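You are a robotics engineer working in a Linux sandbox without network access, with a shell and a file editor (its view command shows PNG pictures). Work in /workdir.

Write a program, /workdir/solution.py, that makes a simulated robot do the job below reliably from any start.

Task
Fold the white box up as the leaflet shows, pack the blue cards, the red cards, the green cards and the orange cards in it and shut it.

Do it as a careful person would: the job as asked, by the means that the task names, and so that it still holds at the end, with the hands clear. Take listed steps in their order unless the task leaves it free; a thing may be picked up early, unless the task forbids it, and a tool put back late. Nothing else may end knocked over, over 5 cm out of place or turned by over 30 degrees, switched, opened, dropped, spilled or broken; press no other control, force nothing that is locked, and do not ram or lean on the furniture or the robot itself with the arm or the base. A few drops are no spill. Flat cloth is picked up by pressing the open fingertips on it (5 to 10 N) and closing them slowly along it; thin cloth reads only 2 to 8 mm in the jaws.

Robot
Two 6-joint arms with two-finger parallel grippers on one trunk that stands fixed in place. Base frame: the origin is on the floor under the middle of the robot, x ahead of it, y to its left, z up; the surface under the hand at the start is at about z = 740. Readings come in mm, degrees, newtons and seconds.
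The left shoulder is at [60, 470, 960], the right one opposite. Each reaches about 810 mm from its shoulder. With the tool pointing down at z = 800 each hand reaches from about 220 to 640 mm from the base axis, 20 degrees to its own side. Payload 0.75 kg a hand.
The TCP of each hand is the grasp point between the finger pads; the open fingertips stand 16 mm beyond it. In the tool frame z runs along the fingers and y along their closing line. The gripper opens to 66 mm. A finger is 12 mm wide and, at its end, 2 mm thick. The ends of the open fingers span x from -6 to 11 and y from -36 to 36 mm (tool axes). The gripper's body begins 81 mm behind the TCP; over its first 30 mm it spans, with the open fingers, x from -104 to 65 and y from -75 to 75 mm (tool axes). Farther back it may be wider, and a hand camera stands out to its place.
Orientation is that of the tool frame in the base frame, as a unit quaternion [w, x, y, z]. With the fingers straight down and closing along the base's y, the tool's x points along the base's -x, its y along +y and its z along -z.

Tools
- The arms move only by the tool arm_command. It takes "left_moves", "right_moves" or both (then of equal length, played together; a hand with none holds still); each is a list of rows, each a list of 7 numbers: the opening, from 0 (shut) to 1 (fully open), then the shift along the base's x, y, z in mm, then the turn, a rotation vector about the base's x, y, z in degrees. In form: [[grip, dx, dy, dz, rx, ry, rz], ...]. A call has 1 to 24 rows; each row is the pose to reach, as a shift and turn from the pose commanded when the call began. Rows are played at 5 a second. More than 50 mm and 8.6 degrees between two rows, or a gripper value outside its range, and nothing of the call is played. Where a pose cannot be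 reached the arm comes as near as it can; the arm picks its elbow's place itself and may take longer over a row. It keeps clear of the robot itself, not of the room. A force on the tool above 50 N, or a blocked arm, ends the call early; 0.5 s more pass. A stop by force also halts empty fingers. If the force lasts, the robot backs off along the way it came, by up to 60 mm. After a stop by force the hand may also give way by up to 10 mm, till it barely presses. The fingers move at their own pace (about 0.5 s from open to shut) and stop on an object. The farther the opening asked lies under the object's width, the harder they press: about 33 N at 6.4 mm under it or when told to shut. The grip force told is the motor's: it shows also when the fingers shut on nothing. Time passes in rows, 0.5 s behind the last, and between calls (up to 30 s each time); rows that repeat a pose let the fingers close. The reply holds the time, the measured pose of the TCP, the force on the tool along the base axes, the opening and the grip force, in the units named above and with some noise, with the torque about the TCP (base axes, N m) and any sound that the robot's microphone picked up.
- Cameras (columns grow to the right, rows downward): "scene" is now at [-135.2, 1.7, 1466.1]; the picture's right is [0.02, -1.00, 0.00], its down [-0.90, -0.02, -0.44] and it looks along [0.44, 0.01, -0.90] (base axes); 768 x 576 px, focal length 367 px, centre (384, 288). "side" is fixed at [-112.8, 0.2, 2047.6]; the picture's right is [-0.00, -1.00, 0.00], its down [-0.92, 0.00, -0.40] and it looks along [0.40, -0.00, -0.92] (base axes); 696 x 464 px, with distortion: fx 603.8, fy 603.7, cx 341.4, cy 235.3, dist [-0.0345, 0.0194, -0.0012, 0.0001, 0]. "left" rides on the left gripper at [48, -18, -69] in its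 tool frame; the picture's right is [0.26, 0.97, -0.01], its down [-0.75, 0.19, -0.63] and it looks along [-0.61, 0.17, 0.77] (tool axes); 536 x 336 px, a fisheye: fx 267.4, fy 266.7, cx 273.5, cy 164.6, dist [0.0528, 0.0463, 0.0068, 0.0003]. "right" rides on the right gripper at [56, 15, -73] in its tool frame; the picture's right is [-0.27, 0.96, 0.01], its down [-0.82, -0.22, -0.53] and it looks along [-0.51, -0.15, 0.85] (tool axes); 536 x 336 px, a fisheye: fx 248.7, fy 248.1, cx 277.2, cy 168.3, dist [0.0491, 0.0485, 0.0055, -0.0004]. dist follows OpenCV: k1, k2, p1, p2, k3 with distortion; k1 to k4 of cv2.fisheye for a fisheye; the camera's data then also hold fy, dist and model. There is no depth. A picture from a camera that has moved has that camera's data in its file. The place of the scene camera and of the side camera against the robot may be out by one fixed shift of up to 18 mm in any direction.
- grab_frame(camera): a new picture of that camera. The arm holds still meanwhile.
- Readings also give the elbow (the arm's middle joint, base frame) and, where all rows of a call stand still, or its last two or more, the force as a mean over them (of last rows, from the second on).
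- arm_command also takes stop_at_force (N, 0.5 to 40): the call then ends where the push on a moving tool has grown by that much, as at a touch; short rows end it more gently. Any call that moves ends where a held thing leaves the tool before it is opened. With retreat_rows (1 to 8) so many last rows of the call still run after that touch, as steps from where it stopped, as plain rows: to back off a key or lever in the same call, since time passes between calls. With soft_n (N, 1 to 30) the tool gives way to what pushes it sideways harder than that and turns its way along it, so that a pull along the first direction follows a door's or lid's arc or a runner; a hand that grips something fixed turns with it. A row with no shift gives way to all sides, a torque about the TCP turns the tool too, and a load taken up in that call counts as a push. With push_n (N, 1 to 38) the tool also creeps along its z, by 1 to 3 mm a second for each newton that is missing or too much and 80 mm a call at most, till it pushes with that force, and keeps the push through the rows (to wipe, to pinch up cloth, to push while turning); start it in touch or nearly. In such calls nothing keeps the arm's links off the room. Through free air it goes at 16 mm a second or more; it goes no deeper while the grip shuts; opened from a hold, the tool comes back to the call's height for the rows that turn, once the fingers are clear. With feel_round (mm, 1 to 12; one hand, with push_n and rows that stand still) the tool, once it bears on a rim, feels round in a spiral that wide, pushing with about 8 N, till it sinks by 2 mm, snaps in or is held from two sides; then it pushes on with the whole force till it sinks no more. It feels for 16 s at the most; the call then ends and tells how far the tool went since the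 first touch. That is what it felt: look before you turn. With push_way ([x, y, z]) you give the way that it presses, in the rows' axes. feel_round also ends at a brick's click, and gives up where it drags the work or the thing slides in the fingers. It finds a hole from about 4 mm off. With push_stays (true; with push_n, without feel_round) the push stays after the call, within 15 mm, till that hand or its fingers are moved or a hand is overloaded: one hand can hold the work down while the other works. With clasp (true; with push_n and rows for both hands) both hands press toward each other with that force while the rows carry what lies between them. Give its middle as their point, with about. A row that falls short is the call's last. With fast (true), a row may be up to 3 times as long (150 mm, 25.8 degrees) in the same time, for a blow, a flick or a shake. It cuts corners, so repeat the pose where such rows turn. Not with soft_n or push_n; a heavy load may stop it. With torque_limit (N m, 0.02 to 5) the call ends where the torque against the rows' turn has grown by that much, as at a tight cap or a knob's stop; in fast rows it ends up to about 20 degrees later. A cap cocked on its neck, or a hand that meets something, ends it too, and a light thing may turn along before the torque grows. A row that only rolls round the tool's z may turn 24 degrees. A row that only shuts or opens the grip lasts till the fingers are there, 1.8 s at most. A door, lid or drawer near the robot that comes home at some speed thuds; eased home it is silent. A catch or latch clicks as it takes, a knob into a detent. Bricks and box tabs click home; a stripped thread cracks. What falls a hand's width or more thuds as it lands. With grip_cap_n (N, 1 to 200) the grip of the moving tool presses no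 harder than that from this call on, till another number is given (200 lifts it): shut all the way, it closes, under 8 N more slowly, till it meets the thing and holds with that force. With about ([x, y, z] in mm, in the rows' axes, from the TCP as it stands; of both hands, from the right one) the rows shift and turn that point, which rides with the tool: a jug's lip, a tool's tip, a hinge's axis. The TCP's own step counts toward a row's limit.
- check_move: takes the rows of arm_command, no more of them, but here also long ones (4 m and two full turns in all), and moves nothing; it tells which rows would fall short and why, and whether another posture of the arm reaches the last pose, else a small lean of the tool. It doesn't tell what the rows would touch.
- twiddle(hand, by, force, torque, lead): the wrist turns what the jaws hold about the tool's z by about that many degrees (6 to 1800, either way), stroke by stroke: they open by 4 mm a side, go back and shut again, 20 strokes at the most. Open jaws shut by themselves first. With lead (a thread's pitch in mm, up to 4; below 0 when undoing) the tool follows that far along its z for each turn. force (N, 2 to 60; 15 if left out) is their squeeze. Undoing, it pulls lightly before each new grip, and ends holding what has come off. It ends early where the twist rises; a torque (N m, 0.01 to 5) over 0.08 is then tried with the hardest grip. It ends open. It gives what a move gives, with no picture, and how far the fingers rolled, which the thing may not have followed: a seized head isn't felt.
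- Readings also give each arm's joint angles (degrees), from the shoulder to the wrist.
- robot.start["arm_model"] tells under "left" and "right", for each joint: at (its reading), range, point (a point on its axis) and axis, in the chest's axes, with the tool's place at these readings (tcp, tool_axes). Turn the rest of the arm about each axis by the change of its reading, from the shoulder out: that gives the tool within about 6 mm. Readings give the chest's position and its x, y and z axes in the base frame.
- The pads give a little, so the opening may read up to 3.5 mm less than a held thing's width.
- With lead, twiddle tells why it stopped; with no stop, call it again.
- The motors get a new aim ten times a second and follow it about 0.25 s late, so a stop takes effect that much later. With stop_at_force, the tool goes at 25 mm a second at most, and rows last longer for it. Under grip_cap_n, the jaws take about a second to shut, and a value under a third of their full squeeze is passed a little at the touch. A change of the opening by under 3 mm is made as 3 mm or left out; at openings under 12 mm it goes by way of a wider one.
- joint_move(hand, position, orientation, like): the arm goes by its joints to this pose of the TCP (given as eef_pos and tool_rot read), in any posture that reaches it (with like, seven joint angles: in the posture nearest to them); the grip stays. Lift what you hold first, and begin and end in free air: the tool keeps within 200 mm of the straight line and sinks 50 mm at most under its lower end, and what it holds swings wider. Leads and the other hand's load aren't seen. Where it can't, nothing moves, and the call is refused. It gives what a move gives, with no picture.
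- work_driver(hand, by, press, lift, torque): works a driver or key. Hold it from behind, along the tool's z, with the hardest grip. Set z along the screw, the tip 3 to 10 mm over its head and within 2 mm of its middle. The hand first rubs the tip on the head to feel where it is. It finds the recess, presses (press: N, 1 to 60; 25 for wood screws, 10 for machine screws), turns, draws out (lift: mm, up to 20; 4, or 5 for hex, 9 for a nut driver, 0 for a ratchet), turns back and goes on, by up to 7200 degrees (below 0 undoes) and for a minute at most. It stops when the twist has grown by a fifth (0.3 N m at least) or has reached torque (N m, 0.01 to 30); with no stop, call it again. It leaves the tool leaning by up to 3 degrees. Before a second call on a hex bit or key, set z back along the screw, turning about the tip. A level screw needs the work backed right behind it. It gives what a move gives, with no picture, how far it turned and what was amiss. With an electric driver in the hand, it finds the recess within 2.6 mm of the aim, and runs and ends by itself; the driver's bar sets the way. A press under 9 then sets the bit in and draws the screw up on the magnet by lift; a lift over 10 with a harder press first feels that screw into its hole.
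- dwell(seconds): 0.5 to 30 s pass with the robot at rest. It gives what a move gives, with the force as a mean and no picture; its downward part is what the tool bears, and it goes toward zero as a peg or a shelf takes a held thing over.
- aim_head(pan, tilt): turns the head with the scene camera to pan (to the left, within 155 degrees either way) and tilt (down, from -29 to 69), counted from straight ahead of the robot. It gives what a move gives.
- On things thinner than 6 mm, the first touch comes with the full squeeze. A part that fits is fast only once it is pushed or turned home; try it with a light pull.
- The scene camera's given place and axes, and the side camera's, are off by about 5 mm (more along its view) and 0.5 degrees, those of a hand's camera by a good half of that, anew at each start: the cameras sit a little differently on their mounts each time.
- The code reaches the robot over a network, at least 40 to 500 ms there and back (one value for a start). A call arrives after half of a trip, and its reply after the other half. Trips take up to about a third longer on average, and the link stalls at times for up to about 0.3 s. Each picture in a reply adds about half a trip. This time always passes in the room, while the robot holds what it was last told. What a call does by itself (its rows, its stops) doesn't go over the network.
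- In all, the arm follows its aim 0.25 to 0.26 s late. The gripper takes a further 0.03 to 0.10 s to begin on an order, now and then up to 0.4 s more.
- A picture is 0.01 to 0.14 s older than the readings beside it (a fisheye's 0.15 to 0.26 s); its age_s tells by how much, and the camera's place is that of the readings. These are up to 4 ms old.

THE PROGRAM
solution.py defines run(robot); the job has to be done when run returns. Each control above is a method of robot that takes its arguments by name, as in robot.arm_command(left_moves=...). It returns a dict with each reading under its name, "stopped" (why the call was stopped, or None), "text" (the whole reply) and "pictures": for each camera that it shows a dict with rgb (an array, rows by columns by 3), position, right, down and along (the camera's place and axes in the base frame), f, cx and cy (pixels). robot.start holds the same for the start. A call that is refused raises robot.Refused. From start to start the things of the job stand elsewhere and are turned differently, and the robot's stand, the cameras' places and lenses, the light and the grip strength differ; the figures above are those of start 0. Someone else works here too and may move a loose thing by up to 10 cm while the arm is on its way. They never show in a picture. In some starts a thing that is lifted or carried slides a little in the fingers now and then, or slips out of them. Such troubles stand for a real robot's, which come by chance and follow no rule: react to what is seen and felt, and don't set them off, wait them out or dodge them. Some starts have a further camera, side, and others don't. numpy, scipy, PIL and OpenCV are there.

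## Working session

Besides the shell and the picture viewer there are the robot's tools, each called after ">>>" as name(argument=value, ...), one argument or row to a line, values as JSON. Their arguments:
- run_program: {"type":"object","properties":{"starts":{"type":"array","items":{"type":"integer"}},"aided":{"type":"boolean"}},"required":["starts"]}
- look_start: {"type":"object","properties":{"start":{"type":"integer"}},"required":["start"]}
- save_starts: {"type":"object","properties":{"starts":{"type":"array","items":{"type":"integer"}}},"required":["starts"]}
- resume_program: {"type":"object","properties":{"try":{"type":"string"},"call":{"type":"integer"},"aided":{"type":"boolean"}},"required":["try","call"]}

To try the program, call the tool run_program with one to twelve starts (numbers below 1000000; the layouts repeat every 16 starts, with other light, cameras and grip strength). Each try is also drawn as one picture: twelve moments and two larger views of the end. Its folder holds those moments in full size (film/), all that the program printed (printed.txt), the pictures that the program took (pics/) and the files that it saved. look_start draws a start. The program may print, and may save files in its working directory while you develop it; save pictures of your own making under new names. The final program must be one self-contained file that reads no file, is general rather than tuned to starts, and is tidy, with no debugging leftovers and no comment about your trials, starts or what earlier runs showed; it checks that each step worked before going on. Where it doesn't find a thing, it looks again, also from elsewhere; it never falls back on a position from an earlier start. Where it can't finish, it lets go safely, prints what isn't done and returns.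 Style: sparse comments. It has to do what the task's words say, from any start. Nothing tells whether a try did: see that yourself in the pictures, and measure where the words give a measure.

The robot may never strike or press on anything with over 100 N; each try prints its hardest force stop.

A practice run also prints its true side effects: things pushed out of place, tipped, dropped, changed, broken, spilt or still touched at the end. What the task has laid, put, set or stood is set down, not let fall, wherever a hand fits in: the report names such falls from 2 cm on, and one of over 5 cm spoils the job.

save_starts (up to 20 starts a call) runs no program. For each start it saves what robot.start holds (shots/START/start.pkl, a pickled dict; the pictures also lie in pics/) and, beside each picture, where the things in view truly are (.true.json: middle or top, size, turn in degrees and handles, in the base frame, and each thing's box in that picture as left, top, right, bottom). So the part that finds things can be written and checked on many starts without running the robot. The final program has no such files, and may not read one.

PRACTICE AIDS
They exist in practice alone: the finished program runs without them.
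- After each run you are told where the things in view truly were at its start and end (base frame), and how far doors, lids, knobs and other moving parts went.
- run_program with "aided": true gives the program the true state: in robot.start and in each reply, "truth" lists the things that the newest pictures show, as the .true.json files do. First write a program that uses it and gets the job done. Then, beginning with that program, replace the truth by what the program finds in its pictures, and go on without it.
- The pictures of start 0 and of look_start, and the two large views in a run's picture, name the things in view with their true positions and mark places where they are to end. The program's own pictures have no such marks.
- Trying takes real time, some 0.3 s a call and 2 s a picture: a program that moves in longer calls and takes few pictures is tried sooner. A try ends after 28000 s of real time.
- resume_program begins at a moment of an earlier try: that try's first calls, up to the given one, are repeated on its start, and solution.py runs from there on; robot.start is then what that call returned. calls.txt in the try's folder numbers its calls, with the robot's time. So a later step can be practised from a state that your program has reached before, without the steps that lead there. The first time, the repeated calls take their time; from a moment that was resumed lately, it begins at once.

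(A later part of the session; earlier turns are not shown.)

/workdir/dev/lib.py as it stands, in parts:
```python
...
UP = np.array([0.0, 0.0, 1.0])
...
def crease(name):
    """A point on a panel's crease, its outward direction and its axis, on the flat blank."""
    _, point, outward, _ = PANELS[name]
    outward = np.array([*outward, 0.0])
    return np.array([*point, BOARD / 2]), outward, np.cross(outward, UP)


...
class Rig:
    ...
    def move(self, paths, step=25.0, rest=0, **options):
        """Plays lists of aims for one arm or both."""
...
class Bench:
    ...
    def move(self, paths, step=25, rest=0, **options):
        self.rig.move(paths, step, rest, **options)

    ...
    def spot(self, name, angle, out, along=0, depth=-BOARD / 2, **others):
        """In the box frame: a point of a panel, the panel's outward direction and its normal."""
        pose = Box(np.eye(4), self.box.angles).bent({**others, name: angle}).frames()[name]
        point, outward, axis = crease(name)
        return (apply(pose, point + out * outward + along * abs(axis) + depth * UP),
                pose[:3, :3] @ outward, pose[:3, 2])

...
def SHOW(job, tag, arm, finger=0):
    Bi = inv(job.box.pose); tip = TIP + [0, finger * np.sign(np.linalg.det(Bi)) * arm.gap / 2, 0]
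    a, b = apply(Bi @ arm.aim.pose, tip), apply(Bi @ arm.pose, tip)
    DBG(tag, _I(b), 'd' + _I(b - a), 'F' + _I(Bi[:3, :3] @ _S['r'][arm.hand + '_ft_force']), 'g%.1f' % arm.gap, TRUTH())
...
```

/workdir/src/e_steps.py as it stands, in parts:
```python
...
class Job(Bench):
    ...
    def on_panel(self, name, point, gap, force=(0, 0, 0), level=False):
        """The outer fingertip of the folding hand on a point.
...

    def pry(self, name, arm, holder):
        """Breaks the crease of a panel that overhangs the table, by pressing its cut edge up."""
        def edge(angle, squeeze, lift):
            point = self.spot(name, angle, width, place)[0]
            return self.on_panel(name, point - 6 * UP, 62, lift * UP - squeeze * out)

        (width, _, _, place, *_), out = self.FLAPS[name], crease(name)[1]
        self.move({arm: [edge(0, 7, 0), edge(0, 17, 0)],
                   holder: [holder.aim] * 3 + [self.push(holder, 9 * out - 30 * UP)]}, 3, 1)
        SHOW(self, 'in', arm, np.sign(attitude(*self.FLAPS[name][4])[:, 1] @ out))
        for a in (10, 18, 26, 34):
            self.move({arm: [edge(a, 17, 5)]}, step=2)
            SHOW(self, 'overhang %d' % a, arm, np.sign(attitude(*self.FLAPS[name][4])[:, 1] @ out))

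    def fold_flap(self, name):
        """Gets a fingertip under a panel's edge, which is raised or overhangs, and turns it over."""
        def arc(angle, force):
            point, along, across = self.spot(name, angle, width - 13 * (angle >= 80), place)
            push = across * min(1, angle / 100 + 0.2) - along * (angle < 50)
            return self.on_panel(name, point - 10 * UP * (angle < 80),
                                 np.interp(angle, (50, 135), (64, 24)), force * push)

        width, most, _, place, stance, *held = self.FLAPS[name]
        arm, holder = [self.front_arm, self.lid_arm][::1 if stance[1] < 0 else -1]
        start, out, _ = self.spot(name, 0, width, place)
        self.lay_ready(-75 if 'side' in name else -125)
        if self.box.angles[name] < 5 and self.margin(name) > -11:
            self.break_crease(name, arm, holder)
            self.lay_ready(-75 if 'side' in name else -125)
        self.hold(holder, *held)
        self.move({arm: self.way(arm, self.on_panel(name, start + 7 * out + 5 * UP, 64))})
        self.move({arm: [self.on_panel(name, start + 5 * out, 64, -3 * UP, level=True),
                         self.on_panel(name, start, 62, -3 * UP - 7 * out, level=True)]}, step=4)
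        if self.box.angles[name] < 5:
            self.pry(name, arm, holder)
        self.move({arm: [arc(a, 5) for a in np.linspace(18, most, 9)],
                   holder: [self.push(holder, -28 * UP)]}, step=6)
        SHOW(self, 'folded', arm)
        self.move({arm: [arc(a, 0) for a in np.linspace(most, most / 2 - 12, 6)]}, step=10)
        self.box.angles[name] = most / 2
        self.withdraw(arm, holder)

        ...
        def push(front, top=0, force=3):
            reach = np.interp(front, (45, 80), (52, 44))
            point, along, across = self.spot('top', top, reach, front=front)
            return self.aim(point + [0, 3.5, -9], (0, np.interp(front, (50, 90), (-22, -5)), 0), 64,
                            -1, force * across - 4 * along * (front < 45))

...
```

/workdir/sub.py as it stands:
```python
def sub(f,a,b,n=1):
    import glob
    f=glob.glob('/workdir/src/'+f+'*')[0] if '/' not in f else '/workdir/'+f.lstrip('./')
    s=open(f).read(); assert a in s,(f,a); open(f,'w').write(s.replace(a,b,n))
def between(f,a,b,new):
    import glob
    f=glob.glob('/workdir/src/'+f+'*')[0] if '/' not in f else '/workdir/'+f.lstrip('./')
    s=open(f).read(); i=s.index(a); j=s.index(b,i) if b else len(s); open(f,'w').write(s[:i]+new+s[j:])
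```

>>> resume_program(
  try="runs/082_start54",
  call=82,
  aided=true,
)

```text
start 54: the program ran to its end; ended at 207 s after 19 calls; force stops 0; side effects: none; picture: runs/083_start54/film.png
truly, at the start (base frame, mm): white box middle [486.0, -121.0, 745.0], turned 8.0 degrees; blue cards middle [617.0, -347.0, 754.0], turned 105.0 degrees; white box inside top [485.0, -119.0, 747.0], turned 8.0 degrees; red cards middle [426.0, -471.0, 754.0], turned 65.0 degrees; green cards middle [419.0, 417.0, 754.0], turned -64.0 degrees; orange cards middle [379.0, 284.0, 754.0], turned 67.0 degrees; white box left lid wing middle [338.0, 72.0, 745.0], turned to 0.0 degrees (shut 90.0, open 0.0); white box left front ear middle [370.0, -245.0, 745.0], turned to -0.0 degrees (shut 90.0, open 0.0); white box lid flap middle [445.0, 181.0, 745.0], turned to 0.0 degrees (shut 90.0, open 0.0); white box left side middle [356.0, -138.0, 745.0], turned to 0.0 degrees (shut 90.0, open 0.0); white box lid middle [458.0, 85.0, 745.0], turned to 0.0 degrees (shut 90.0, open 0.0); white box left back ear middle [342.0, -33.0, 745.0], turned to 0.0 degrees (shut 90.0, open 0.0); white box front wall middle [500.0, -226.0, 745.0], turned to -0.0 degrees (shut 90.0, open 0.0); white box wall top middle [504.0, -254.0, 745.0], turned to -0.0 degrees (shut 90.0, open 0.0); white box back wall middle [471.0, -15.0, 745.0], turned to -0.0 degrees (shut 90.0, open 0.0); white box inner wall middle [507.0, -281.0, 745.0], turned to -0.0 degrees (shut 90.0, open 0.0)
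truly, at the end (base frame, mm): white box middle [415.0, -81.0, 745.0], turned 0.0 degrees; blue cards middle [573.0, -379.0, 754.0], turned 178.0 degrees; white box inside top [415.0, -79.0, 747.0], turned 0.0 degrees; red cards middle [426.0, -471.0, 754.0], turned 65.0 degrees; green cards middle [419.0, 417.0, 754.0], turned -64.0 degrees; orange cards middle [534.0, 348.0, 754.0], turned -2.0 degrees; white box lid flap middle [417.0, 223.0, 745.0], turned to -0.0 degrees (shut 90.0, open 0.0); white box inner wall middle [414.0, -242.0, 746.0], turned to -0.0 degrees (shut 90.0, open 0.0); white box wall top middle [414.0, -215.0, 746.0], turned to -0.0 degrees (shut 90.0, open 0.0); white box front wall middle [415.0, -187.0, 746.0], turned to 0.3 degrees (shut 90.0, open 0.0); white box left front ear middle [299.0, -188.0, 768.0], turned to -1.0 degrees (shut 90.0, open 0.0); white box lid middle [416.0, 126.0, 745.0], turned to 0.0 degrees (shut 90.0, open 0.0); white box right front ear middle [546.0, -189.0, 745.0], turned to 0.0 degrees (shut 90.0, open 0.0); white box right lid wing middle [537.0, 129.0, 745.0], turned to 0.0 degrees (shut 90.0, open 0.0); white box left lid wing middle [295.0, 130.0, 745.0], turned to 0.0 degrees (shut 90.0, open 0.0); white box left side middle [300.0, -80.0, 769.0], turned to 69.7 degrees (shut 90.0, open 0.0)
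truly, parts that move: white box left lid wing turns from 90 (shut) to 0 (open) degrees: 0 at the start, 0 to 0 on the way, 0 at the end; white box left front ear turns from 90 (shut) to 0 (open) degrees: -0 at the start, -1.6 to -0 on the way, -1 at the end; white box lid flap turns from 90 (shut) to 0 (open) degrees: 0 at the start, 0 to 0 on the way, -0 at the end; white box left side turns from 90 (shut) to 0 (open) degrees: 0 at the start, -0.1 to 135.4 on the way, 69.7 at the end; white box lid turns from 90 (shut) to 0 (open) degrees: 0 at the start, 0 to 1.5 on the way, 0 at the end; white box left back ear turns from 90 (shut) to 0 (open) degrees: 0 at the start, -1.5 to 1.3 on the way, -1 at the end; white box front wall turns from 90 (shut) to 0 (open) degrees: -0 at the start, -0 to 1.4 on the way, 0.3 at the end; white box wall top turns from 90 (shut) to 0 (open) degrees: -0 at the start, -0 to -0 on the way, -0 at the end
```

```bash
cd /workdir && ls runs | tail -3; tail -20 runs/083*/log.txt | cut -c1-170
```

```text
082_start5
082_start54
083_start54
88 in (-154 -38 -1) d(3 0 2) F(-18 10 5) g64.6 | (416 -80 745 -1 0) 
89 overhang 10 (-154 -39 6) d(2 -1 1) F(-15 4 -5) g64.4 | Lside=9
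90 overhang 18 (-152 -41 17) d(3 -3 5) F(-15 5 -5) g64.4 | Lside=22
91 overhang 26 (-107 -34 35) d(45 4 17) F(-6 2 -4) g62.8 | Lside=93
92 overhang 34 (-102 -32 40) d(47 6 15) F(-3 -3 -5) g62.8 | Lside=102
93 folded (-68 -38 34) d(0 0 4) F(-8 7 7) g24.2 | Lbe=-2 Lfe=-2 Lside=135
101 look [89, 95, 94] err -0.2 -2.4 y0.8 | Lside=70
101 == CKPT nearside t=207 | 
```

```bash
cd /workdir && cat > /tmp/p.py <<'EOF'
from sub import *
between('e_','''    def pry(self, name, arm, holder):''','''    def fold_flap(self, name):''','''    def pry(self, name, arm, holder):
        """Breaks the crease of a panel that overhangs the table, by pressing its cut edge up."""
        def edge(angle, squeeze, lift=3):
            point = self.spot(name, angle, width, place)[0]
            return self.on_panel(name, point - 6 * UP, 62, lift * UP - squeeze * out)

        (width, _, _, place, *_), out = self.FLAPS[name], crease(name)[1]
        self.move({arm: [edge(0, 7, 0), edge(0, 17, 0)],
                   holder: [holder.aim] * 3 + [self.push(holder, 9 * out - 30 * UP)]}, step=3)
        self.move({arm: [edge(10, 17), edge(19, 16)]}, step=2)
        SHOW(self, 'overhang', arm)
        self.move({arm: [edge(27, 11), edge(36, 5)], holder: [self.push(holder, -28 * UP)]}, step=2)
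        SHOW(self, 'pried', arm)

''')
EOF
PYTHONPATH=. python3 /tmp/p.py; sed -n '/def pry/,/def fold_flap/p' src/e_steps.py; cat sub.py; ./build all && EDGE=300 timeout 200 ./dry | tail -20; timeout 300 ./smoke | tail -3
```

```text
    def pry(self, name, arm, holder):
        """Breaks the crease of a panel that overhangs the table, by pressing its cut edge up."""
        def edge(angle, squeeze, lift=3):
            point = self.spot(name, angle, width, place)[0]
            return self.on_panel(name, point - 6 * UP, 62, lift * UP - squeeze * out)

        (width, _, _, place, *_), out = self.FLAPS[name], crease(name)[1]
        self.move({arm: [edge(0, 7, 0), edge(0, 17, 0)],
                   holder: [holder.aim] * 3 + [self.push(holder, 9 * out - 30 * UP)]}, step=3)
        self.move({arm: [edge(10, 17), edge(19, 16)]}, step=2)
        SHOW(self, 'overhang', arm)
        self.move({arm: [edge(27, 11), edge(36, 5)], holder: [self.push(holder, -28 * UP)]}, step=2)
        SHOW(self, 'pried', arm)

    def fold_flap(self, name):
def sub(f,a,b,n=1):
    import glob
    f=glob.glob('/workdir/src/'+f+'*')[0] if '/' not in f else '/workdir/'+f.lstrip('./')
    s=open(f).read(); assert a in s,(f,a); open(f,'w').write(s.replace(a,b,n))
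def between(f,a,b,new):
    import glob
    f=glob.glob('/workdir/src/'+f+'*')[0] if '/' not in f else '/workdir/'+f.lstrip('./')
    s=open(f).read(); i=s.index(a); j=s.index(b,i) if b else len(s); open(f,'w').write(s[:i]+new+s[j:])
25 ['l', 'r'] nearside fold_flap:20>pry:7 {'hands': 8, 'low': 29}
26 ['l'] nearside fold_flap:20>pry:9 {'hands': 8}
166 ['l', 'r'] locking lock_front:6>flatten:9>work_against:8 {'hands': 17}
167 ['r'] locking lock_front:6>flatten:14 {'hands': 17}
211 ['l', 'r'] nearwing fold_flap:20>pry:7 {'hands': 8, 'low': 29}
212 ['r'] nearwing fold_flap:20>pry:9 {'hands': 8}
232 ['r'] farwing fold_flap:15>hold:2 {'hands': 7}
239 ['r'] farwing fold_flap:26>withdraw:3 {'hands': 7}
DONE
dry ok: 359 moves, 956 s
537 AGAIN shutting the lid
538 DONE
```

```bash
cd /workdir && PYTHONPATH=. python3 -c "
from sub import *
sub('e_',\"'near wing': (41.9, 178,\",\"'near wing': (41.9, 182,\")" && ./build all
```

```text
(no output)
```

>>> run_program(
  starts=[54,65,70,74,75,77,68,69,79,64,67,72],
  aided=true,
)

```text
start 54: the program ran to its end; ended at 1182 s after 534 calls; force stops 0; side effects: none; picture: runs/084_start54/film.png
truly, at the start (base frame, mm): white box middle [486.0, -121.0, 745.0], turned 8.0 degrees; blue cards middle [617.0, -347.0, 754.0], turned 105.0 degrees; white box inside top [485.0, -119.0, 747.0], turned 8.0 degrees; red cards middle [426.0, -471.0, 754.0], turned 65.0 degrees; green cards middle [419.0, 417.0, 754.0], turned -64.0 degrees; orange cards middle [379.0, 284.0, 754.0], turned 67.0 degrees; white box left lid wing middle [338.0, 72.0, 745.0], turned to 0.0 degrees (shut 90.0, open 0.0); white box left front ear middle [370.0, -245.0, 745.0], turned to -0.0 degrees (shut 90.0, open 0.0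); white box lid flap middle [445.0, 181.0, 745.0], turned to 0.0 degrees (shut 90.0, open 0.0); white box left side middle [356.0, -138.0, 745.0], turned to 0.0 degrees (shut 90.0, open 0.0); white box lid middle [458.0, 85.0, 745.0], turned to 0.0 degrees (shut 90.0, open 0.0); white box left back ear middle [342.0, -33.0, 745.0], turned to 0.0 degrees (shut 90.0, open 0.0); white box front wall middle [500.0, -226.0, 745.0], turned to -0.0 degrees (shut 90.0, open 0.0); white box wall top middle [504.0, -254.0, 745.0], turned to -0.0 degrees (shut 90.0, open 0.0); white box back wall middle [471.0, -15.0, 745.0], turned to -0.0 degrees (shut 90.0, open 0.0); white box inner wall middle [507.0, -281.0, 745.0], turned to -0.0 degrees (shut 90.0, open 0.0)
truly, at the end (base frame, mm): white box middle [409.0, -34.0, 745.0], turned -1.0 degrees; blue cards middle [365.0, -34.0, 757.0], turned -92.0 degrees; white box inside top [409.0, -33.0, 747.0], turned -1.0 degrees; red cards middle [446.0, -32.0, 757.0], turned 89.0 degrees; green cards middle [447.0, -30.0, 776.0], turned -92.0 degrees; orange cards middle [369.0, -20.0, 776.0], turned -92.0 degrees; white box left front ear middle [330.0, -111.0, 770.0], turned to 89.6 degrees (shut 90.0, open 0.0); white box wall top middle [407.0, -113.0, 794.0], turned to 90.7 degrees (shut 90.0, open 0.0); white box front wall middle [407.0, -116.0, 770.0], turned to 89.4 degrees (shut 90.0, open 0.0); white box inner wall middle [407.0, -109.0, 770.0], turned to 88.4 degrees (shut 90.0, open 0.0); white box lid flap middle [408.0, -105.0, 771.0], turned to 86.0 degrees (shut 90.0, open 0.0); white box left back ear middle [332.0, 46.0, 770.0], turned to 89.4 degrees (shut 90.0, open 0.0); white box right front ear middle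 [484.0, -115.0, 770.0], turned to 89.6 degrees (shut 90.0, open 0.0); white box left side middle [303.0, -32.0, 770.0], turned to 89.4 degrees (shut 90.0, open 0.0); white box left lid wing middle [307.0, -28.0, 774.0], turned to 89.9 degrees (shut 90.0, open 0.0); white box back wall middle [411.0, 48.0, 770.0], turned to 87.5 degrees (shut 90.0, open 0.0)
truly, parts that move: white box left lid wing turns from 90 (shut) to 0 (open) degrees: 0 at the start, -1.4 to 172 on the way, 89.9 at the end; white box left front ear turns from 90 (shut) to 0 (open) degrees: -0 at the start, -1.3 to 172 on the way, 89.6 at the end; white box lid flap turns from 90 (shut) to 0 (open) degrees: 0 at the start, 0 to 117.5 on the way, 86 at the end; white box left side turns from 90 (shut) to 0 (open) degrees: 0 at the start, -0.1 to 135.1 on the way, 89.4 at the end; white box lid turns from 90 (shut) to 0 (open) degrees: 0 at the start, -0.5 to 93.7 on the way, 93.7 at the end; white box left back ear turns from 90 (shut) to 0 (open) degrees: 0 at the start, -15.7 to 172 on the way, 89.4 at the end; white box front wall turns from 90 (shut) to 0 (open) degrees: -0 at the start, -0 to 91.5 on the way, 89.4 at the end; white box wall top turns from 90 (shut) to 0 (open) degrees: -0 at the start, -0 to 157.8 on the way, 90.7 at the end
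DONE

start 65: the program ran to its end; ended at 1195 s after 524 calls; force stops 0; side effects: none; picture: runs/084_start65/film.png
truly, at the start (base frame, mm): white box middle [463.0, -114.0, 746.0], turned 6.0 degrees; blue cards middle [418.0, 276.0, 753.0], turned -55.0 degrees; white box inside top [463.0, -112.0, 748.0], turned 6.0 degrees; red cards middle [442.0, -388.0, 753.0], turned 84.0 degrees; green cards middle [610.0, 339.0, 753.0], turned -167.0 degrees; orange cards middle [533.0, -365.0, 753.0], turned -89.0 degrees; white box lid flap middle [431.0, 189.0, 746.0], turned to 0.0 degrees (shut 90.0, open 0.0); white box lid middle [441.0, 93.0, 746.0], turned to 0.0 degrees (shut 90.0, open 0.0); white box left lid wing middle [320.0, 83.0, 746.0], turned to 0.0 degrees (shut 90.0, open 0.0); white box inner wall middle [480.0, -274.0, 746.0], turned to -0.0 degrees (shut 90.0, open 0.0); white box wall top middle [477.0, -247.0, 746.0], turned to -0.0 degrees (shut 90.0, open 0.0); white box back wall middle [452.0, -8.0, 746.0], turned to -0.0 degrees (shut 90.0, open 0.0); white box front wall middle [474.0, -219.0, 746.0], turned to -0.0 degrees (shut 90.0, open 0.0); white box left front ear middle [344.0, -234.0, 746.0], turned to -0.0 degrees (shut 90.0, open 0.0); white box right lid wing middle [561.0, 109.0, 746.0], turned to 0.0 degrees (shut 90.0, open 0.0); white box left back ear middle [322.0, -22.0, 746.0], turned to 0.0 degrees (shut 90.0, open 0.0)
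truly, at the end (base frame, mm): white box middle [406.0, -23.0, 746.0], turned -1.0 degrees; blue cards middle [367.0, -14.0, 756.0], turned -91.0 degrees; white box inside top [406.0, -22.0, 748.0], turned -1.0 degrees; red cards middle [444.0, -18.0, 756.0], turned 90.0 degrees; green cards middle [446.0, -13.0, 773.0], turned 90.0 degrees; orange cards middle [365.0, -12.0, 773.0], turned 89.0 degrees; white box left front ear middle [328.0, -101.0, 771.0], turned to 89.6 degrees (shut 90.0, open 0.0); white box wall top middle [405.0, -102.0, 795.0], turned to 85.5 degrees (shut 90.0, open 0.0); white box front wall middle [405.0, -105.0, 771.0], turned to 89.4 degrees (shut 90.0, open 0.0); white box inner wall middle [406.0, -98.0, 772.0], turned to 93.6 degrees (shut 90.0, open 0.0); white box lid flap middle [406.0, -94.0, 774.0], turned to 87.0 degrees (shut 90.0, open 0.0); white box left back ear middle [328.0, 56.0, 771.0], turned to 90.0 degrees (shut 90.0, open 0.0); white box right front ear middle [483.0, -103.0, 771.0], turned to 89.6 degrees (shut 90.0, open 0.0); white box back wall middle [407.0, 59.0, 771.0], turned to 87.7 degrees (shut 90.0, open 0.0); white box left side middle [300.0, -22.0, 771.0], turned to 89.3 degrees (shut 90.0, open 0.0); white box left lid wing middle [304.0, -18.0, 776.0], turned to 89.5 degrees (shut 90.0, open 0.0)
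truly, parts that move: white box lid flap turns from 90 (shut) to 0 (open) degrees: 0 at the start, 0 to 123.6 on the way, 87 at the end; white box lid turns from 90 (shut) to 0 (open) degrees: 0 at the start, -4.3 to 92.7 on the way, 92.7 at the end; white box left lid wing turns from 90 (shut) to 0 (open) degrees: 0 at the start, -1.5 to 172 on the way, 89.5 at the end; white box inner wall turns from 90 (shut) to 0 (open) degrees: -0 at the start, -0 to 110.8 on the way, 93.6 at the end; white box wall top turns from 90 (shut) to 0 (open) degrees: -0 at the start, -0 to 158 on the way, 85.5 at the end; white box back wall turns from 90 (shut) to 0 (open) degrees: -0 at the start, -1.3 to 90.6 on the way, 87.7 at the end; white box front wall turns from 90 (shut) to 0 (open) degrees: -0 at the start, -0 to 91.5 on the way, 89.4 at the end; white box left front ear turns from 90 (shut) to 0 (open) degrees: -0 at the start, -1.1 to 172 on the way, 89.6 at the end
DONE

start 70: the program ran to its end; ended at 1112 s after 547 calls; force stops 0; side effects: none; picture: runs/084_start70/film.png
truly, at the start (base frame, mm): white box middle [486.0, -121.0, 745.0], turned 8.0 degrees; blue cards middle [617.0, -347.0, 754.0], turned 105.0 degrees; white box inside top [485.0, -119.0, 747.0], turned 8.0 degrees; red cards middle [426.0, -471.0, 754.0], turned 65.0 degrees; green cards middle [419.0, 417.0, 754.0], turned -64.0 degrees; orange cards middle [379.0, 284.0, 754.0], turned 67.0 degrees; white box left side middle [356.0, -138.0, 745.0], turned to 0.0 degrees (shut 90.0, open 0.0); white box left front ear middle [370.0, -245.0, 745.0], turned to -0.0 degrees (shut 90.0, open 0.0); white box front wall middle [500.0, -226.0, 745.0], turned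 to -0.0 degrees (shut 90.0, open 0.0); white box left back ear middle [342.0, -33.0, 745.0], turned to 0.0 degrees (shut 90.0, open 0.0); white box wall top middle [504.0, -254.0, 745.0], turned to -0.0 degrees (shut 90.0, open 0.0); white box inner wall middle [507.0, -281.0, 745.0], turned to -0.0 degrees (shut 90.0, open 0.0); white box back wall middle [471.0, -15.0, 745.0], turned to -0.0 degrees (shut 90.0, open 0.0); white box left lid wing middle [338.0, 72.0, 745.0], turned to 0.0 degrees (shut 90.0, open 0.0); white box right side middle [616.0, -103.0, 745.0], turned to 0.0 degrees (shut 90.0, open 0.0); white box right front ear middle [630.0, -210.0, 745.0], turned to -0.0 degrees (shut 90.0, open 0.0)
truly, at the end (base frame, mm): white box middle [405.0, -37.0, 745.0], turned -1.0 degrees; blue cards middle [360.0, -34.0, 757.0], turned 89.0 degrees; white box inside top [405.0, -35.0, 747.0], turned -1.0 degrees; red cards middle [443.0, -34.0, 757.0], turned 89.0 degrees; green cards middle [443.0, -29.0, 776.0], turned 89.0 degrees; orange cards middle [363.0, -25.0, 776.0], turned -92.0 degrees; white box left front ear middle [326.0, -114.0, 770.0], turned to 89.6 degrees (shut 90.0, open 0.0); white box wall top middle [403.0, -116.0, 794.0], turned to 92.1 degrees (shut 90.0, open 0.0); white box front wall middle [403.0, -119.0, 770.0], turned to 89.4 degrees (shut 90.0, open 0.0); white box inner wall middle [403.0, -112.0, 770.0], turned to 87.1 degrees (shut 90.0, open 0.0); white box lid flap middle [403.0, -107.0, 770.0], turned to 85.6 degrees (shut 90.0, open 0.0); white box left back ear middle [327.0, 43.0, 770.0], turned to 89.4 degrees (shut 90.0, open 0.0); white box right front ear middle [481.0, -117.0, 770.0], turned to 89.6 degrees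 (shut 90.0, open 0.0); white box left side middle [298.0, -35.0, 770.0], turned to 90.0 degrees (shut 90.0, open 0.0); white box left lid wing middle [303.0, -31.0, 773.0], turned to 91.0 degrees (shut 90.0, open 0.0); white box back wall middle [406.0, 46.0, 770.0], turned to 87.5 degrees (shut 90.0, open 0.0)
truly, parts that move: white box left side turns from 90 (shut) to 0 (open) degrees: 0 at the start, -0.1 to 135.4 on the way, 90 at the end; white box left front ear turns from 90 (shut) to 0 (open) degrees: -0 at the start, -2 to 172 on the way, 89.6 at the end; white box front wall turns from 90 (shut) to 0 (open) degrees: -0 at the start, -0 to 91.5 on the way, 89.4 at the end; white box left back ear turns from 90 (shut) to 0 (open) degrees: 0 at the start, -9.5 to 172 on the way, 89.4 at the end; white box wall top turns from 90 (shut) to 0 (open) degrees: -0 at the start, -0 to 157.8 on the way, 92.1 at the end; white box inner wall turns from 90 (shut) to 0 (open) degrees: -0 at the start, -0 to 107.8 on the way, 87.1 at the end; white box back wall turns from 90 (shut) to 0 (open) degrees: -0 at the start, -1.4 to 90.5 on the way, 87.5 at the end; white box left lid wing turns from 90 (shut) to 0 (open) degrees: 0 at the start, -2.4 to 172 on the way, 91 at the end
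DONE

start 74: the program ran to its end; ended at 1135 s after 550 calls; force stops 0; side effects: none; picture: runs/084_start74/film.png
truly, at the start (base frame, mm): white box middle [457.0, -26.0, 741.0], turned -6.0 degrees; blue cards middle [320.0, 466.0, 747.0], turned 177.0 degrees; white box inside top [457.0, -24.0, 742.0], turned -6.0 degrees; red cards middle [404.0, -343.0, 747.0], turned 112.0 degrees; green cards middle [333.0, 378.0, 747.0], turned -19.0 degrees; orange cards middle [633.0, -312.0, 747.0], turned -35.0 degrees; white box left lid wing middle [360.0, 196.0, 741.0], turned to 0.0 degrees (shut 90.0, open 0.0); white box left front ear middle [315.0, -119.0, 741.0], turned to -0.0 degrees (shut 90.0, open 0.0); white box lid middle [479.0, 180.0, 741.0], turned to 0.0 degrees (shut 90.0, open 0.0); white box left back ear middle [338.0, 93.0, 741.0], turned to 0.0 degrees (shut 90.0, open 0.0); white box wall top middle [443.0, -159.0, 741.0], turned to -0.0 degrees (shut 90.0, open 0.0); white box inner wall middle [440.0, -186.0, 741.0], turned to -0.0 degrees (shut 90.0, open 0.0); white box front wall middle [446.0, -131.0, 741.0], turned to -0.0 degrees (shut 90.0, open 0.0); white box lid flap middle [490.0, 276.0, 741.0], turned to 0.0 degrees (shut 90.0, open 0.0); white box left side middle [327.0, -12.0, 741.0], turned to 0.0 degrees (shut 90.0, open 0.0); white box back wall middle [469.0, 80.0, 741.0], turned to -0.0 degrees (shut 90.0, open 0.0)
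truly, at the end (base frame, mm): white box middle [404.0, -31.0, 741.0], turned -1.0 degrees; blue cards middle [364.0, -20.0, 750.0], turned -92.0 degrees; white box inside top [404.0, -29.0, 742.0], turned -1.0 degrees; red cards middle [443.0, -27.0, 750.0], turned -90.0 degrees; green cards middle [445.0, -19.0, 767.0], turned 89.0 degrees; orange cards middle [362.0, -25.0, 767.0], turned 89.0 degrees; white box left front ear middle [325.0, -108.0, 765.0], turned to 89.6 degrees (shut 90.0, open 0.0); white box wall top middle [402.0, -110.0, 790.0], turned to 88.2 degrees (shut 90.0, open 0.0); white box front wall middle [402.0, -113.0, 765.0], turned to 89.4 degrees (shut 90.0, open 0.0); white box inner wall middle [402.0, -106.0, 766.0], turned to 91.0 degrees (shut 90.0, open 0.0); white box lid flap middle [402.0, -101.0, 767.0], turned to 86.2 degrees (shut 90.0, open 0.0); white box left back ear middle [326.0, 49.0, 765.0], turned to 89.4 degrees (shut 90.0, open 0.0); white box right front ear middle [480.0, -111.0, 765.0], turned to 89.6 degrees (shut 90.0, open 0.0); white box back wall middle [405.0, 52.0, 765.0], turned to 87.5 degrees (shut 90.0, open 0.0); white box left side middle [297.0, -29.0, 765.0], turned to 89.4 degrees (shut 90.0, open 0.0); white box left lid wing middle [302.0, -25.0, 769.0], turned to 89.8 degrees (shut 90.0, open 0.0)
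truly, parts that move: white box left lid wing turns from 90 (shut) to 0 (open) degrees: 0 at the start, -0.1 to 172 on the way, 89.8 at the end; white box left front ear turns from 90 (shut) to 0 (open) degrees: -0 at the start, -1.5 to 172 on the way, 89.6 at the end; white box lid turns from 90 (shut) to 0 (open) degrees: 0 at the start, -2.4 to 93.5 on the way, 93.5 at the end; white box left back ear turns from 90 (shut) to 0 (open) degrees: 0 at the start, -13.7 to 172 on the way, 89.4 at the end; white box wall top turns from 90 (shut) to 0 (open) degrees: -0 at the start, -0 to 157.4 on the way, 88.2 at the end; white box inner wall turns from 90 (shut) to 0 (open) degrees: -0 at the start, -0 to 108.7 on the way, 91 at the end; white box front wall turns from 90 (shut) to 0 (open) degrees: -0 at the start, -0 to 91.5 on the way, 89.4 at the end; white box lid flap turns from 90 (shut) to 0 (open) degrees: 0 at the start, 0 to 119.1 on the way, 86.2 at the end
packing the red cards: the red cards are not between the fingers
DONE

start 75: the program ran to its end; ended at 1148 s after 581 calls; force stops 0; side effects: none; picture: runs/084_start75/film.png
truly, at the start (base frame, mm): white box middle [444.0, -25.0, 751.0], turned -9.0 degrees; blue cards middle [711.0, 285.0, 759.0], turned -15.0 degrees; white box inside top [445.0, -23.0, 753.0], turned -9.0 degrees; red cards middle [461.0, -294.0, 759.0], turned -95.0 degrees; green cards middle [335.0, 339.0, 759.0], turned -119.0 degrees; orange cards middle [622.0, -263.0, 759.0], turned 171.0 degrees; white box left back ear middle [332.0, 101.0, 751.0], turned to 0.0 degrees (shut 90.0, open 0.0); white box left lid wing middle [359.0, 202.0, 751.0], turned to 0.0 degrees (shut 90.0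, open 0.0); white box left side middle [315.0, -4.0, 751.0], turned to 0.0 degrees (shut 90.0, open 0.0); white box left front ear middle [298.0, -110.0, 751.0], turned to -0.0 degrees (shut 90.0, open 0.0); white box back wall middle [462.0, 80.0, 751.0], turned to -0.0 degrees (shut 90.0, open 0.0); white box lid middle [478.0, 180.0, 751.0], turned to 0.0 degrees (shut 90.0, open 0.0); white box lid flap middle [494.0, 275.0, 751.0], turned to 0.0 degrees (shut 90.0, open 0.0); white box front wall middle [427.0, -130.0, 751.0], turned to -0.0 degrees (shut 90.0, open 0.0); white box wall top middle [422.0, -157.0, 751.0], turned to -0.0 degrees (shut 90.0, open 0.0); white box inner wall middle [418.0, -184.0, 751.0], turned to -0.0 degrees (shut 90.0, open 0.0)
truly, at the end (base frame, mm): white box middle [409.0, -26.0, 751.0], turned -1.0 degrees; blue cards middle [367.0, -14.0, 762.0], turned -92.0 degrees; white box inside top [409.0, -24.0, 753.0], turned -1.0 degrees; red cards middle [450.0, -22.0, 762.0], turned 88.0 degrees; green cards middle [452.0, -24.0, 779.0], turned -91.0 degrees; orange cards middle [369.0, -25.0, 779.0], turned -92.0 degrees; white box left front ear middle [330.0, -102.0, 776.0], turned to 89.6 degrees (shut 90.0, open 0.0); white box wall top middle [407.0, -104.0, 801.0], turned to 85.4 degrees (shut 90.0, open 0.0); white box front wall middle [407.0, -107.0, 776.0], turned to 89.4 degrees (shut 90.0, open 0.0); white box inner wall middle [407.0, -100.0, 777.0], turned to 93.7 degrees (shut 90.0, open 0.0); white box lid flap middle [408.0, -96.0, 776.0], turned to 85.7 degrees (shut 90.0, open 0.0); white box left back ear middle [332.0, 55.0, 776.0], turned to 89.7 degrees (shut 90.0, open 0.0); white box right front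 ear middle [485.0, -106.0, 776.0], turned to 89.6 degrees (shut 90.0, open 0.0); white box left side middle [302.0, -23.0, 776.0], turned to 89.5 degrees (shut 90.0, open 0.0); white box back wall middle [411.0, 57.0, 776.0], turned to 87.6 degrees (shut 90.0, open 0.0); white box left lid wing middle [307.0, -19.0, 779.0], turned to 88.8 degrees (shut 90.0, open 0.0)
truly, parts that move: white box left back ear turns from 90 (shut) to 0 (open) degrees: 0 at the start, -8.4 to 172 on the way, 89.7 at the end; white box left lid wing turns from 90 (shut) to 0 (open) degrees: 0 at the start, -0.1 to 172 on the way, 88.8 at the end; white box left side turns from 90 (shut) to 0 (open) degrees: 0 at the start, -3.2 to 137.6 on the way, 89.5 at the end; white box left front ear turns from 90 (shut) to 0 (open) degrees: -0 at the start, -5.4 to 172 on the way, 89.6 at the end; white box back wall turns from 90 (shut) to 0 (open) degrees: -0 at the start, -0.9 to 90.5 on the way, 87.6 at the end; white box lid turns from 90 (shut) to 0 (open) degrees: 0 at the start, -4.2 to 94 on the way, 94 at the end; white box lid flap turns from 90 (shut) to 0 (open) degrees: 0 at the start, 0 to 124.8 on the way, 85.7 at the end; white box front wall turns from 90 (shut) to 0 (open) degrees: -0 at the start, -0 to 91.5 on the way, 89.4 at the end
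raising the front wall: the red cards were moved
DONE

start 77: the program ran to its end; ended at 1075 s after 545 calls; force stops 0; side effects: none; picture: runs/084_start77/film.png
truly, at the start (base frame, mm): white box middle [459.0, -86.0, 737.0], turned -2.0 degrees; blue cards middle [580.0, 426.0, 745.0], turned 0.0 degrees; white box inside top [459.0, -84.0, 739.0], turned -2.0 degrees; red cards middle [684.0, -368.0, 745.0], turned -60.0 degrees; green cards middle [380.0, -359.0, 745.0], turned -142.0 degrees; orange cards middle [468.0, 308.0, 745.0], turned 147.0 degrees; white box left front ear middle [325.0, -189.0, 737.0], turned to -0.0 degrees (shut 90.0, open 0.0); white box left side middle [328.0, -82.0, 737.0], turned to 0.0 degrees (shut 90.0, open 0.0); white box left lid wing middle [345.0, 128.0, 737.0], turned to 0.0 degrees (shut 90.0, open 0.0); white box left back ear middle [331.0, 24.0, 737.0], turned to 0.0 degrees (shut 90.0, open 0.0); white box front wall middle [456.0, -192.0, 737.0], turned to -0.0 degrees (shut 90.0, open 0.0); white box wall top middle [455.0, -220.0, 737.0], turned to -0.0 degrees (shut 90.0, open 0.0); white box inner wall middle [455.0, -247.0, 737.0], turned to -0.0 degrees (shut 90.0, open 0.0); white box lid middle [465.0, 121.0, 737.0], turned to 0.0 degrees (shut 90.0, open 0.0); white box back wall middle [462.0, 20.0, 737.0], turned to -0.0 degrees (shut 90.0, open 0.0); white box lid flap middle [468.0, 218.0, 737.0], turned to 0.0 degrees (shut 90.0, open 0.0)
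truly, at the end (base frame, mm): white box middle [414.0, -31.0, 737.0], turned 0.0 degrees; blue cards middle [374.0, -24.0, 748.0], turned -91.0 degrees; white box inside top [414.0, -29.0, 739.0], turned 0.0 degrees; red cards middle [456.0, -22.0, 748.0], turned 91.0 degrees; green cards middle [456.0, -24.0, 766.0], turned 89.0 degrees; orange cards middle [376.0, -26.0, 766.0], turned -89.0 degrees; white box left front ear middle [336.0, -109.0, 762.0], turned to 89.6 degrees (shut 90.0, open 0.0); white box wall top middle [414.0, -109.0, 786.0], turned to 88.1 degrees (shut 90.0, open 0.0); white box front wall middle [414.0, -112.0, 762.0], turned to 89.4 degrees (shut 90.0, open 0.0); white box inner wall middle [414.0, -105.0, 762.0], turned to 91.1 degrees (shut 90.0, open 0.0); white box lid flap middle [414.0, -101.0, 763.0], turned to 86.0 degrees (shut 90.0, open 0.0); white box left back ear middle [335.0, 48.0, 762.0], turned to 89.4 degrees (shut 90.0, open 0.0); white box left side middle [307.0, -31.0, 762.0], turned to 89.4 degrees (shut 90.0, open 0.0); white box right front ear middle [491.0, -109.0, 762.0], turned to 89.6 degrees (shut 90.0, open 0.0); white box left lid wing middle [312.0, -26.0, 765.0], turned to 89.2 degrees (shut 90.0, open 0.0); white box back wall middle [414.0, 52.0, 762.0], turned to 87.5 degrees (shut 90.0, open 0.0)
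truly, parts that move: white box left front ear turns from 90 (shut) to 0 (open) degrees: -0 at the start, -2.4 to 172 on the way, 89.6 at the end; white box left side turns from 90 (shut) to 0 (open) degrees: 0 at the start, -1.3 to 135.9 on the way, 89.4 at the end; white box left lid wing turns from 90 (shut) to 0 (open) degrees: 0 at the start, -0.1 to 172 on the way, 89.2 at the end; white box left back ear turns from 90 (shut) to 0 (open) degrees: 0 at the start, -11.6 to 172 on the way, 89.4 at the end; white box front wall turns from 90 (shut) to 0 (open) degrees: -0 at the start, -0 to 91.5 on the way, 89.4 at the end; white box wall top turns from 90 (shut) to 0 (open) degrees: -0 at the start, -0 to 156 on the way, 88.1 at the end; white box inner wall turns from 90 (shut) to 0 (open) degrees: -0 at the start, -0 to 108.9 on the way, 91.1 at the end; white box lid turns from 90 (shut) to 0 (open) degrees: 0 at the start, -5.1 to 93.7 on the way, 93.7 at the end
packing the green cards: the green cards were moved
DONE

start 68: the program ran to its end; ended at 1079 s after 530 calls; force stops 0; side effects: none; picture: runs/084_start68/film.png
truly, at the start (base frame, mm): white box middle [426.0, 64.0, 740.0], turned 176.0 degrees; blue cards middle [304.0, -374.0, 748.0], turned 161.0 degrees; white box inside top [426.0, 63.0, 742.0], turned 176.0 degrees; red cards middle [570.0, 404.0, 748.0], turned -108.0 degrees; green cards middle [307.0, 354.0, 748.0], turned -109.0 degrees; orange cards middle [437.0, -316.0, 748.0], turned -20.0 degrees; white box right back ear middle [288.0, -32.0, 740.0], turned to 0.0 degrees (shut 90.0, open 0.0); white box right lid wing middle [291.0, -137.0, 740.0], turned to 0.0 degrees (shut 90.0, open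 0.0); white box back wall middle [419.0, -42.0, 740.0], turned to -0.0 degrees (shut 90.0, open 0.0); white box lid middle [412.0, -143.0, 740.0], turned to 0.0 degrees (shut 90.0, open 0.0); white box right front ear middle [303.0, 181.0, 740.0], turned to -0.0 degrees (shut 90.0, open 0.0); white box right side middle [295.0, 73.0, 740.0], turned to 0.0 degrees (shut 90.0, open 0.0); white box front wall middle [434.0, 170.0, 740.0], turned to -0.0 degrees (shut 90.0, open 0.0); white box wall top middle [435.0, 198.0, 740.0], turned to -0.0 degrees (shut 90.0, open 0.0); white box inner wall middle [437.0, 225.0, 740.0], turned to -0.0 degrees (shut 90.0, open 0.0); white box lid flap middle [405.0, -239.0, 740.0], turned to 0.0 degrees (shut 90.0, open 0.0)
truly, at the end (base frame, mm): white box middle [399.0, 30.0, 740.0], turned 180.0 degrees; blue cards middle [358.0, 22.0, 751.0], turned 90.0 degrees; white box inside top [399.0, 29.0, 742.0], turned 180.0 degrees; red cards middle [437.0, 27.0, 751.0], turned 90.0 degrees; green cards middle [438.0, 27.0, 768.0], turned 90.0 degrees; orange cards middle [357.0, 24.0, 768.0], turned -90.0 degrees; white box right front ear middle [321.0, 109.0, 765.0], turned to 89.6 degrees (shut 90.0, open 0.0); white box wall top middle [399.0, 109.0, 789.0], turned to 88.0 degrees (shut 90.0, open 0.0); white box front wall middle [399.0, 112.0, 765.0], turned to 89.4 degrees (shut 90.0, open 0.0); white box inner wall middle [399.0, 105.0, 765.0], turned to 91.2 degrees (shut 90.0, open 0.0); white box lid flap middle [399.0, 101.0, 766.0], turned to 86.0 degrees (shut 90.0, open 0.0); white box right back ear middle [319.0, -48.0, 765.0], turned to 89.5 degrees (shut 90.0, open 0.0); white box left front ear middle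 [476.0, 109.0, 765.0], turned to 89.6 degrees (shut 90.0, open 0.0); white box right side middle [292.0, 31.0, 765.0], turned to 89.4 degrees (shut 90.0, open 0.0); white box back wall middle [399.0, -52.0, 765.0], turned to 87.5 degrees (shut 90.0, open 0.0); white box right lid wing middle [297.0, 26.0, 769.0], turned to 89.4 degrees (shut 90.0, open 0.0)
truly, parts that move: white box right back ear turns from 90 (shut) to 0 (open) degrees: 0 at the start, -10.8 to 172 on the way, 89.5 at the end; white box right lid wing turns from 90 (shut) to 0 (open) degrees: 0 at the start, 0 to 172 on the way, 89.4 at the end; white box back wall turns from 90 (shut) to 0 (open) degrees: -0 at the start, -4.8 to 90.5 on the way, 87.5 at the end; white box lid turns from 90 (shut) to 0 (open) degrees: 0 at the start, -0.8 to 93.7 on the way, 93.7 at the end; white box right front ear turns from 90 (shut) to 0 (open) degrees: -0 at the start, -1.4 to 172 on the way, 89.6 at the end; white box right side turns from 90 (shut) to 0 (open) degrees: 0 at the start, 0 to 135 on the way, 89.4 at the end; white box front wall turns from 90 (shut) to 0 (open) degrees: -0 at the start, -0 to 91.4 on the way, 89.4 at the end; white box wall top turns from 90 (shut) to 0 (open) degrees: -0 at the start, -0 to 157.6 on the way, 88 at the end
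DONE

start 69: the program ran to its end; ended at 1247 s after 568 calls; force stops 0; side effects: none; picture: runs/084_start69/film.png
truly, at the start (base frame, mm): white box middle [432.0, -111.0, 732.0], turned 2.0 degrees; blue cards middle [328.0, 316.0, 739.0], turned -85.0 degrees; white box inside top [432.0, -109.0, 733.0], turned 2.0 degrees; red cards middle [560.0, -346.0, 739.0], turned -24.0 degrees; green cards middle [459.0, 366.0, 739.0], turned 69.0 degrees; orange cards middle [374.0, -366.0, 739.0], turned 114.0 degrees; white box left side middle [301.0, -116.0, 732.0], turned to 0.0 degrees (shut 90.0, open 0.0); white box left lid wing middle [303.0, 94.0, 732.0], turned to 0.0 degrees (shut 90.0, open 0.0); white box left front ear middle [305.0, -224.0, 732.0], turned to -0.0 degrees (shut 90.0, open 0.0); white box lid middle [424.0, 96.0, 732.0], turned to 0.0 degrees (shut 90.0, open 0.0); white box lid flap middle [420.0, 192.0, 732.0], turned to 0.0 degrees (shut 90.0, open 0.0); white box left back ear middle [297.0, -11.0, 732.0], turned to 0.0 degrees (shut 90.0, open 0.0); white box front wall middle [436.0, -217.0, 732.0], turned to -0.0 degrees (shut 90.0, open 0.0); white box back wall middle [428.0, -5.0, 732.0], turned to -0.0 degrees (shut 90.0, open 0.0); white box wall top middle [437.0, -245.0, 732.0], turned to -0.0 degrees (shut 90.0, open 0.0); white box inner wall middle [438.0, -272.0, 732.0], turned to -0.0 degrees (shut 90.0, open 0.0)
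truly, at the end (base frame, mm): white box middle [406.0, -29.0, 732.0], turned 0.0 degrees; blue cards middle [363.0, -22.0, 742.0], turned 90.0 degrees; white box inside top [406.0, -28.0, 733.0], turned 0.0 degrees; red cards middle [444.0, -27.0, 742.0], turned 91.0 degrees; green cards middle [442.0, -23.0, 759.0], turned 90.0 degrees; orange cards middle [363.0, -27.0, 759.0], turned -90.0 degrees; white box left front ear middle [329.0, -109.0, 757.0], turned to 89.6 degrees (shut 90.0, open 0.0); white box wall top middle [407.0, -108.0, 781.0], turned to 89.5 degrees (shut 90.0, open 0.0); white box front wall middle [407.0, -111.0, 757.0], turned to 89.4 degrees (shut 90.0, open 0.0); white box inner wall middle [407.0, -104.0, 757.0], turned to 89.7 degrees (shut 90.0, open 0.0); white box lid flap middle [406.0, -100.0, 757.0], turned to 86.0 degrees (shut 90.0, open 0.0); white box left back ear middle [326.0, 48.0, 757.0], turned to 89.5 degrees (shut 90.0, open 0.0); white box right front ear middle [484.0, -107.0, 757.0], turned to 89.6 degrees (shut 90.0, open 0.0); white box back wall middle [405.0, 53.0, 757.0], turned to 87.5 degrees (shut 90.0, open 0.0); white box left side middle [299.0, -30.0, 757.0], turned to 89.4 degrees (shut 90.0, open 0.0); white box left lid wing middle [304.0, -26.0, 760.0], turned to 90.2 degrees (shut 90.0, open 0.0)
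truly, parts that move: white box left side turns from 90 (shut) to 0 (open) degrees: 0 at the start, 0 to 133 on the way, 89.4 at the end; white box left lid wing turns from 90 (shut) to 0 (open) degrees: 0 at the start, 0 to 172 on the way, 90.2 at the end; white box left front ear turns from 90 (shut) to 0 (open) degrees: -0 at the start, -0.2 to 172 on the way, 89.6 at the end; white box lid turns from 90 (shut) to 0 (open) degrees: 0 at the start, -0.8 to 93.7 on the way, 93.7 at the end; white box lid flap turns from 90 (shut) to 0 (open) degrees: 0 at the start, 0 to 124.9 on the way, 86 at the end; white box left back ear turns from 90 (shut) to 0 (open) degrees: 0 at the start, -18 to 172 on the way, 89.5 at the end; white box front wall turns from 90 (shut) to 0 (open) degrees: -0 at the start, -0 to 91.5 on the way, 89.4 at the end; white box back wall turns from 90 (shut) to 0 (open) degrees: -0 at the start, -0.3 to 90.5 on the way, 87.5 at the end
DONE

start 79: the program ran to its end; ended at 1141 s after 576 calls; force stops 0; side effects: none; picture: runs/084_start79/film.png
truly, at the start (base frame, mm): white box middle [443.0, -23.0, 744.0], turned 11.0 degrees; blue cards middle [389.0, 352.0, 752.0], turned 121.0 degrees; white box inside top [442.0, -22.0, 746.0], turned 11.0 degrees; red cards middle [663.0, -284.0, 752.0], turned -17.0 degrees; green cards middle [408.0, -383.0, 752.0], turned -88.0 degrees; orange cards middle [526.0, 308.0, 752.0], turned 2.0 degrees; white box left front ear middle [334.0, -153.0, 744.0], turned to -0.0 degrees (shut 90.0, open 0.0); white box inner wall middle [473.0, -182.0, 744.0], turned to -0.0 degrees (shut 90.0, open 0.0); white box wall top middle [468.0, -155.0, 744.0], turned to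 -0.0 degrees (shut 90.0, open 0.0); white box front wall middle [462.0, -128.0, 744.0], turned to -0.0 degrees (shut 90.0, open 0.0); white box left lid wing middle [285.0, 161.0, 744.0], turned to 0.0 degrees (shut 90.0, open 0.0); white box left back ear middle [294.0, 56.0, 744.0], turned to 0.0 degrees (shut 90.0, open 0.0); white box lid middle [404.0, 180.0, 744.0], turned to 0.0 degrees (shut 90.0, open 0.0); white box left side middle [314.0, -48.0, 744.0], turned to 0.0 degrees (shut 90.0, open 0.0); white box back wall middle [423.0, 81.0, 744.0], turned to -0.0 degrees (shut 90.0, open 0.0); white box lid flap middle [386.0, 275.0, 744.0], turned to 0.0 degrees (shut 90.0, open 0.0)
truly, at the end (base frame, mm): white box middle [400.0, -26.0, 744.0], turned 0.0 degrees; blue cards middle [358.0, -17.0, 755.0], turned 90.0 degrees; white box inside top [400.0, -24.0, 746.0], turned 0.0 degrees; red cards middle [438.0, -25.0, 755.0], turned 90.0 degrees; green cards middle [438.0, -22.0, 772.0], turned 90.0 degrees; orange cards middle [356.0, -17.0, 772.0], turned -91.0 degrees; white box left front ear middle [322.0, -104.0, 769.0], turned to 89.6 degrees (shut 90.0, open 0.0); white box wall top middle [399.0, -104.0, 794.0], turned to 86.8 degrees (shut 90.0, open 0.0); white box front wall middle [399.0, -108.0, 769.0], turned to 89.4 degrees (shut 90.0, open 0.0); white box inner wall middle [399.0, -100.0, 770.0], turned to 92.4 degrees (shut 90.0, open 0.0); white box lid flap middle [400.0, -96.0, 770.0], turned to 86.3 degrees (shut 90.0, open 0.0); white box left back ear middle [321.0, 53.0, 769.0], turned to 90.2 degrees (shut 90.0, open 0.0); white box right front ear middle [477.0, -104.0, 769.0], turned to 89.6 degrees (shut 90.0, open 0.0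); white box left side middle [293.0, -26.0, 769.0], turned to 89.4 degrees (shut 90.0, open 0.0); white box left lid wing middle [298.0, -22.0, 773.0], turned to 89.8 degrees (shut 90.0, open 0.0); white box back wall middle [400.0, 57.0, 769.0], turned to 87.9 degrees (shut 90.0, open 0.0)
truly, parts that move: white box left front ear turns from 90 (shut) to 0 (open) degrees: -0 at the start, -0.1 to 172 on the way, 89.6 at the end; white box inner wall turns from 90 (shut) to 0 (open) degrees: -0 at the start, -0 to 107.9 on the way, 92.4 at the end; white box wall top turns from 90 (shut) to 0 (open) degrees: -0 at the start, -0 to 157.5 on the way, 86.8 at the end; white box front wall turns from 90 (shut) to 0 (open) degrees: -0 at the start, -0 to 91.4 on the way, 89.4 at the end; white box left lid wing turns from 90 (shut) to 0 (open) degrees: 0 at the start, 0 to 172 on the way, 89.8 at the end; white box left back ear turns from 90 (shut) to 0 (open) degrees: 0 at the start, -17 to 172 on the way, 90.2 at the end; white box lid turns from 90 (shut) to 0 (open) degrees: 0 at the start, -0.8 to 93.4 on the way, 93.4 at the end; white box left side turns from 90 (shut) to 0 (open) degrees: 0 at the start, 0 to 132.6 on the way, 89.4 at the end
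folding the near wing: right hand out of reach, approached as far as the arm can: row 10 (row 10: the arm would meet the robot's body; short by 3.0 mm and 0.0 degrees)
DONE

start 64: the program ran to its end; ended at 1301 s after 551 calls; force stops 0; side effects: none; picture: runs/084_start64/film.png
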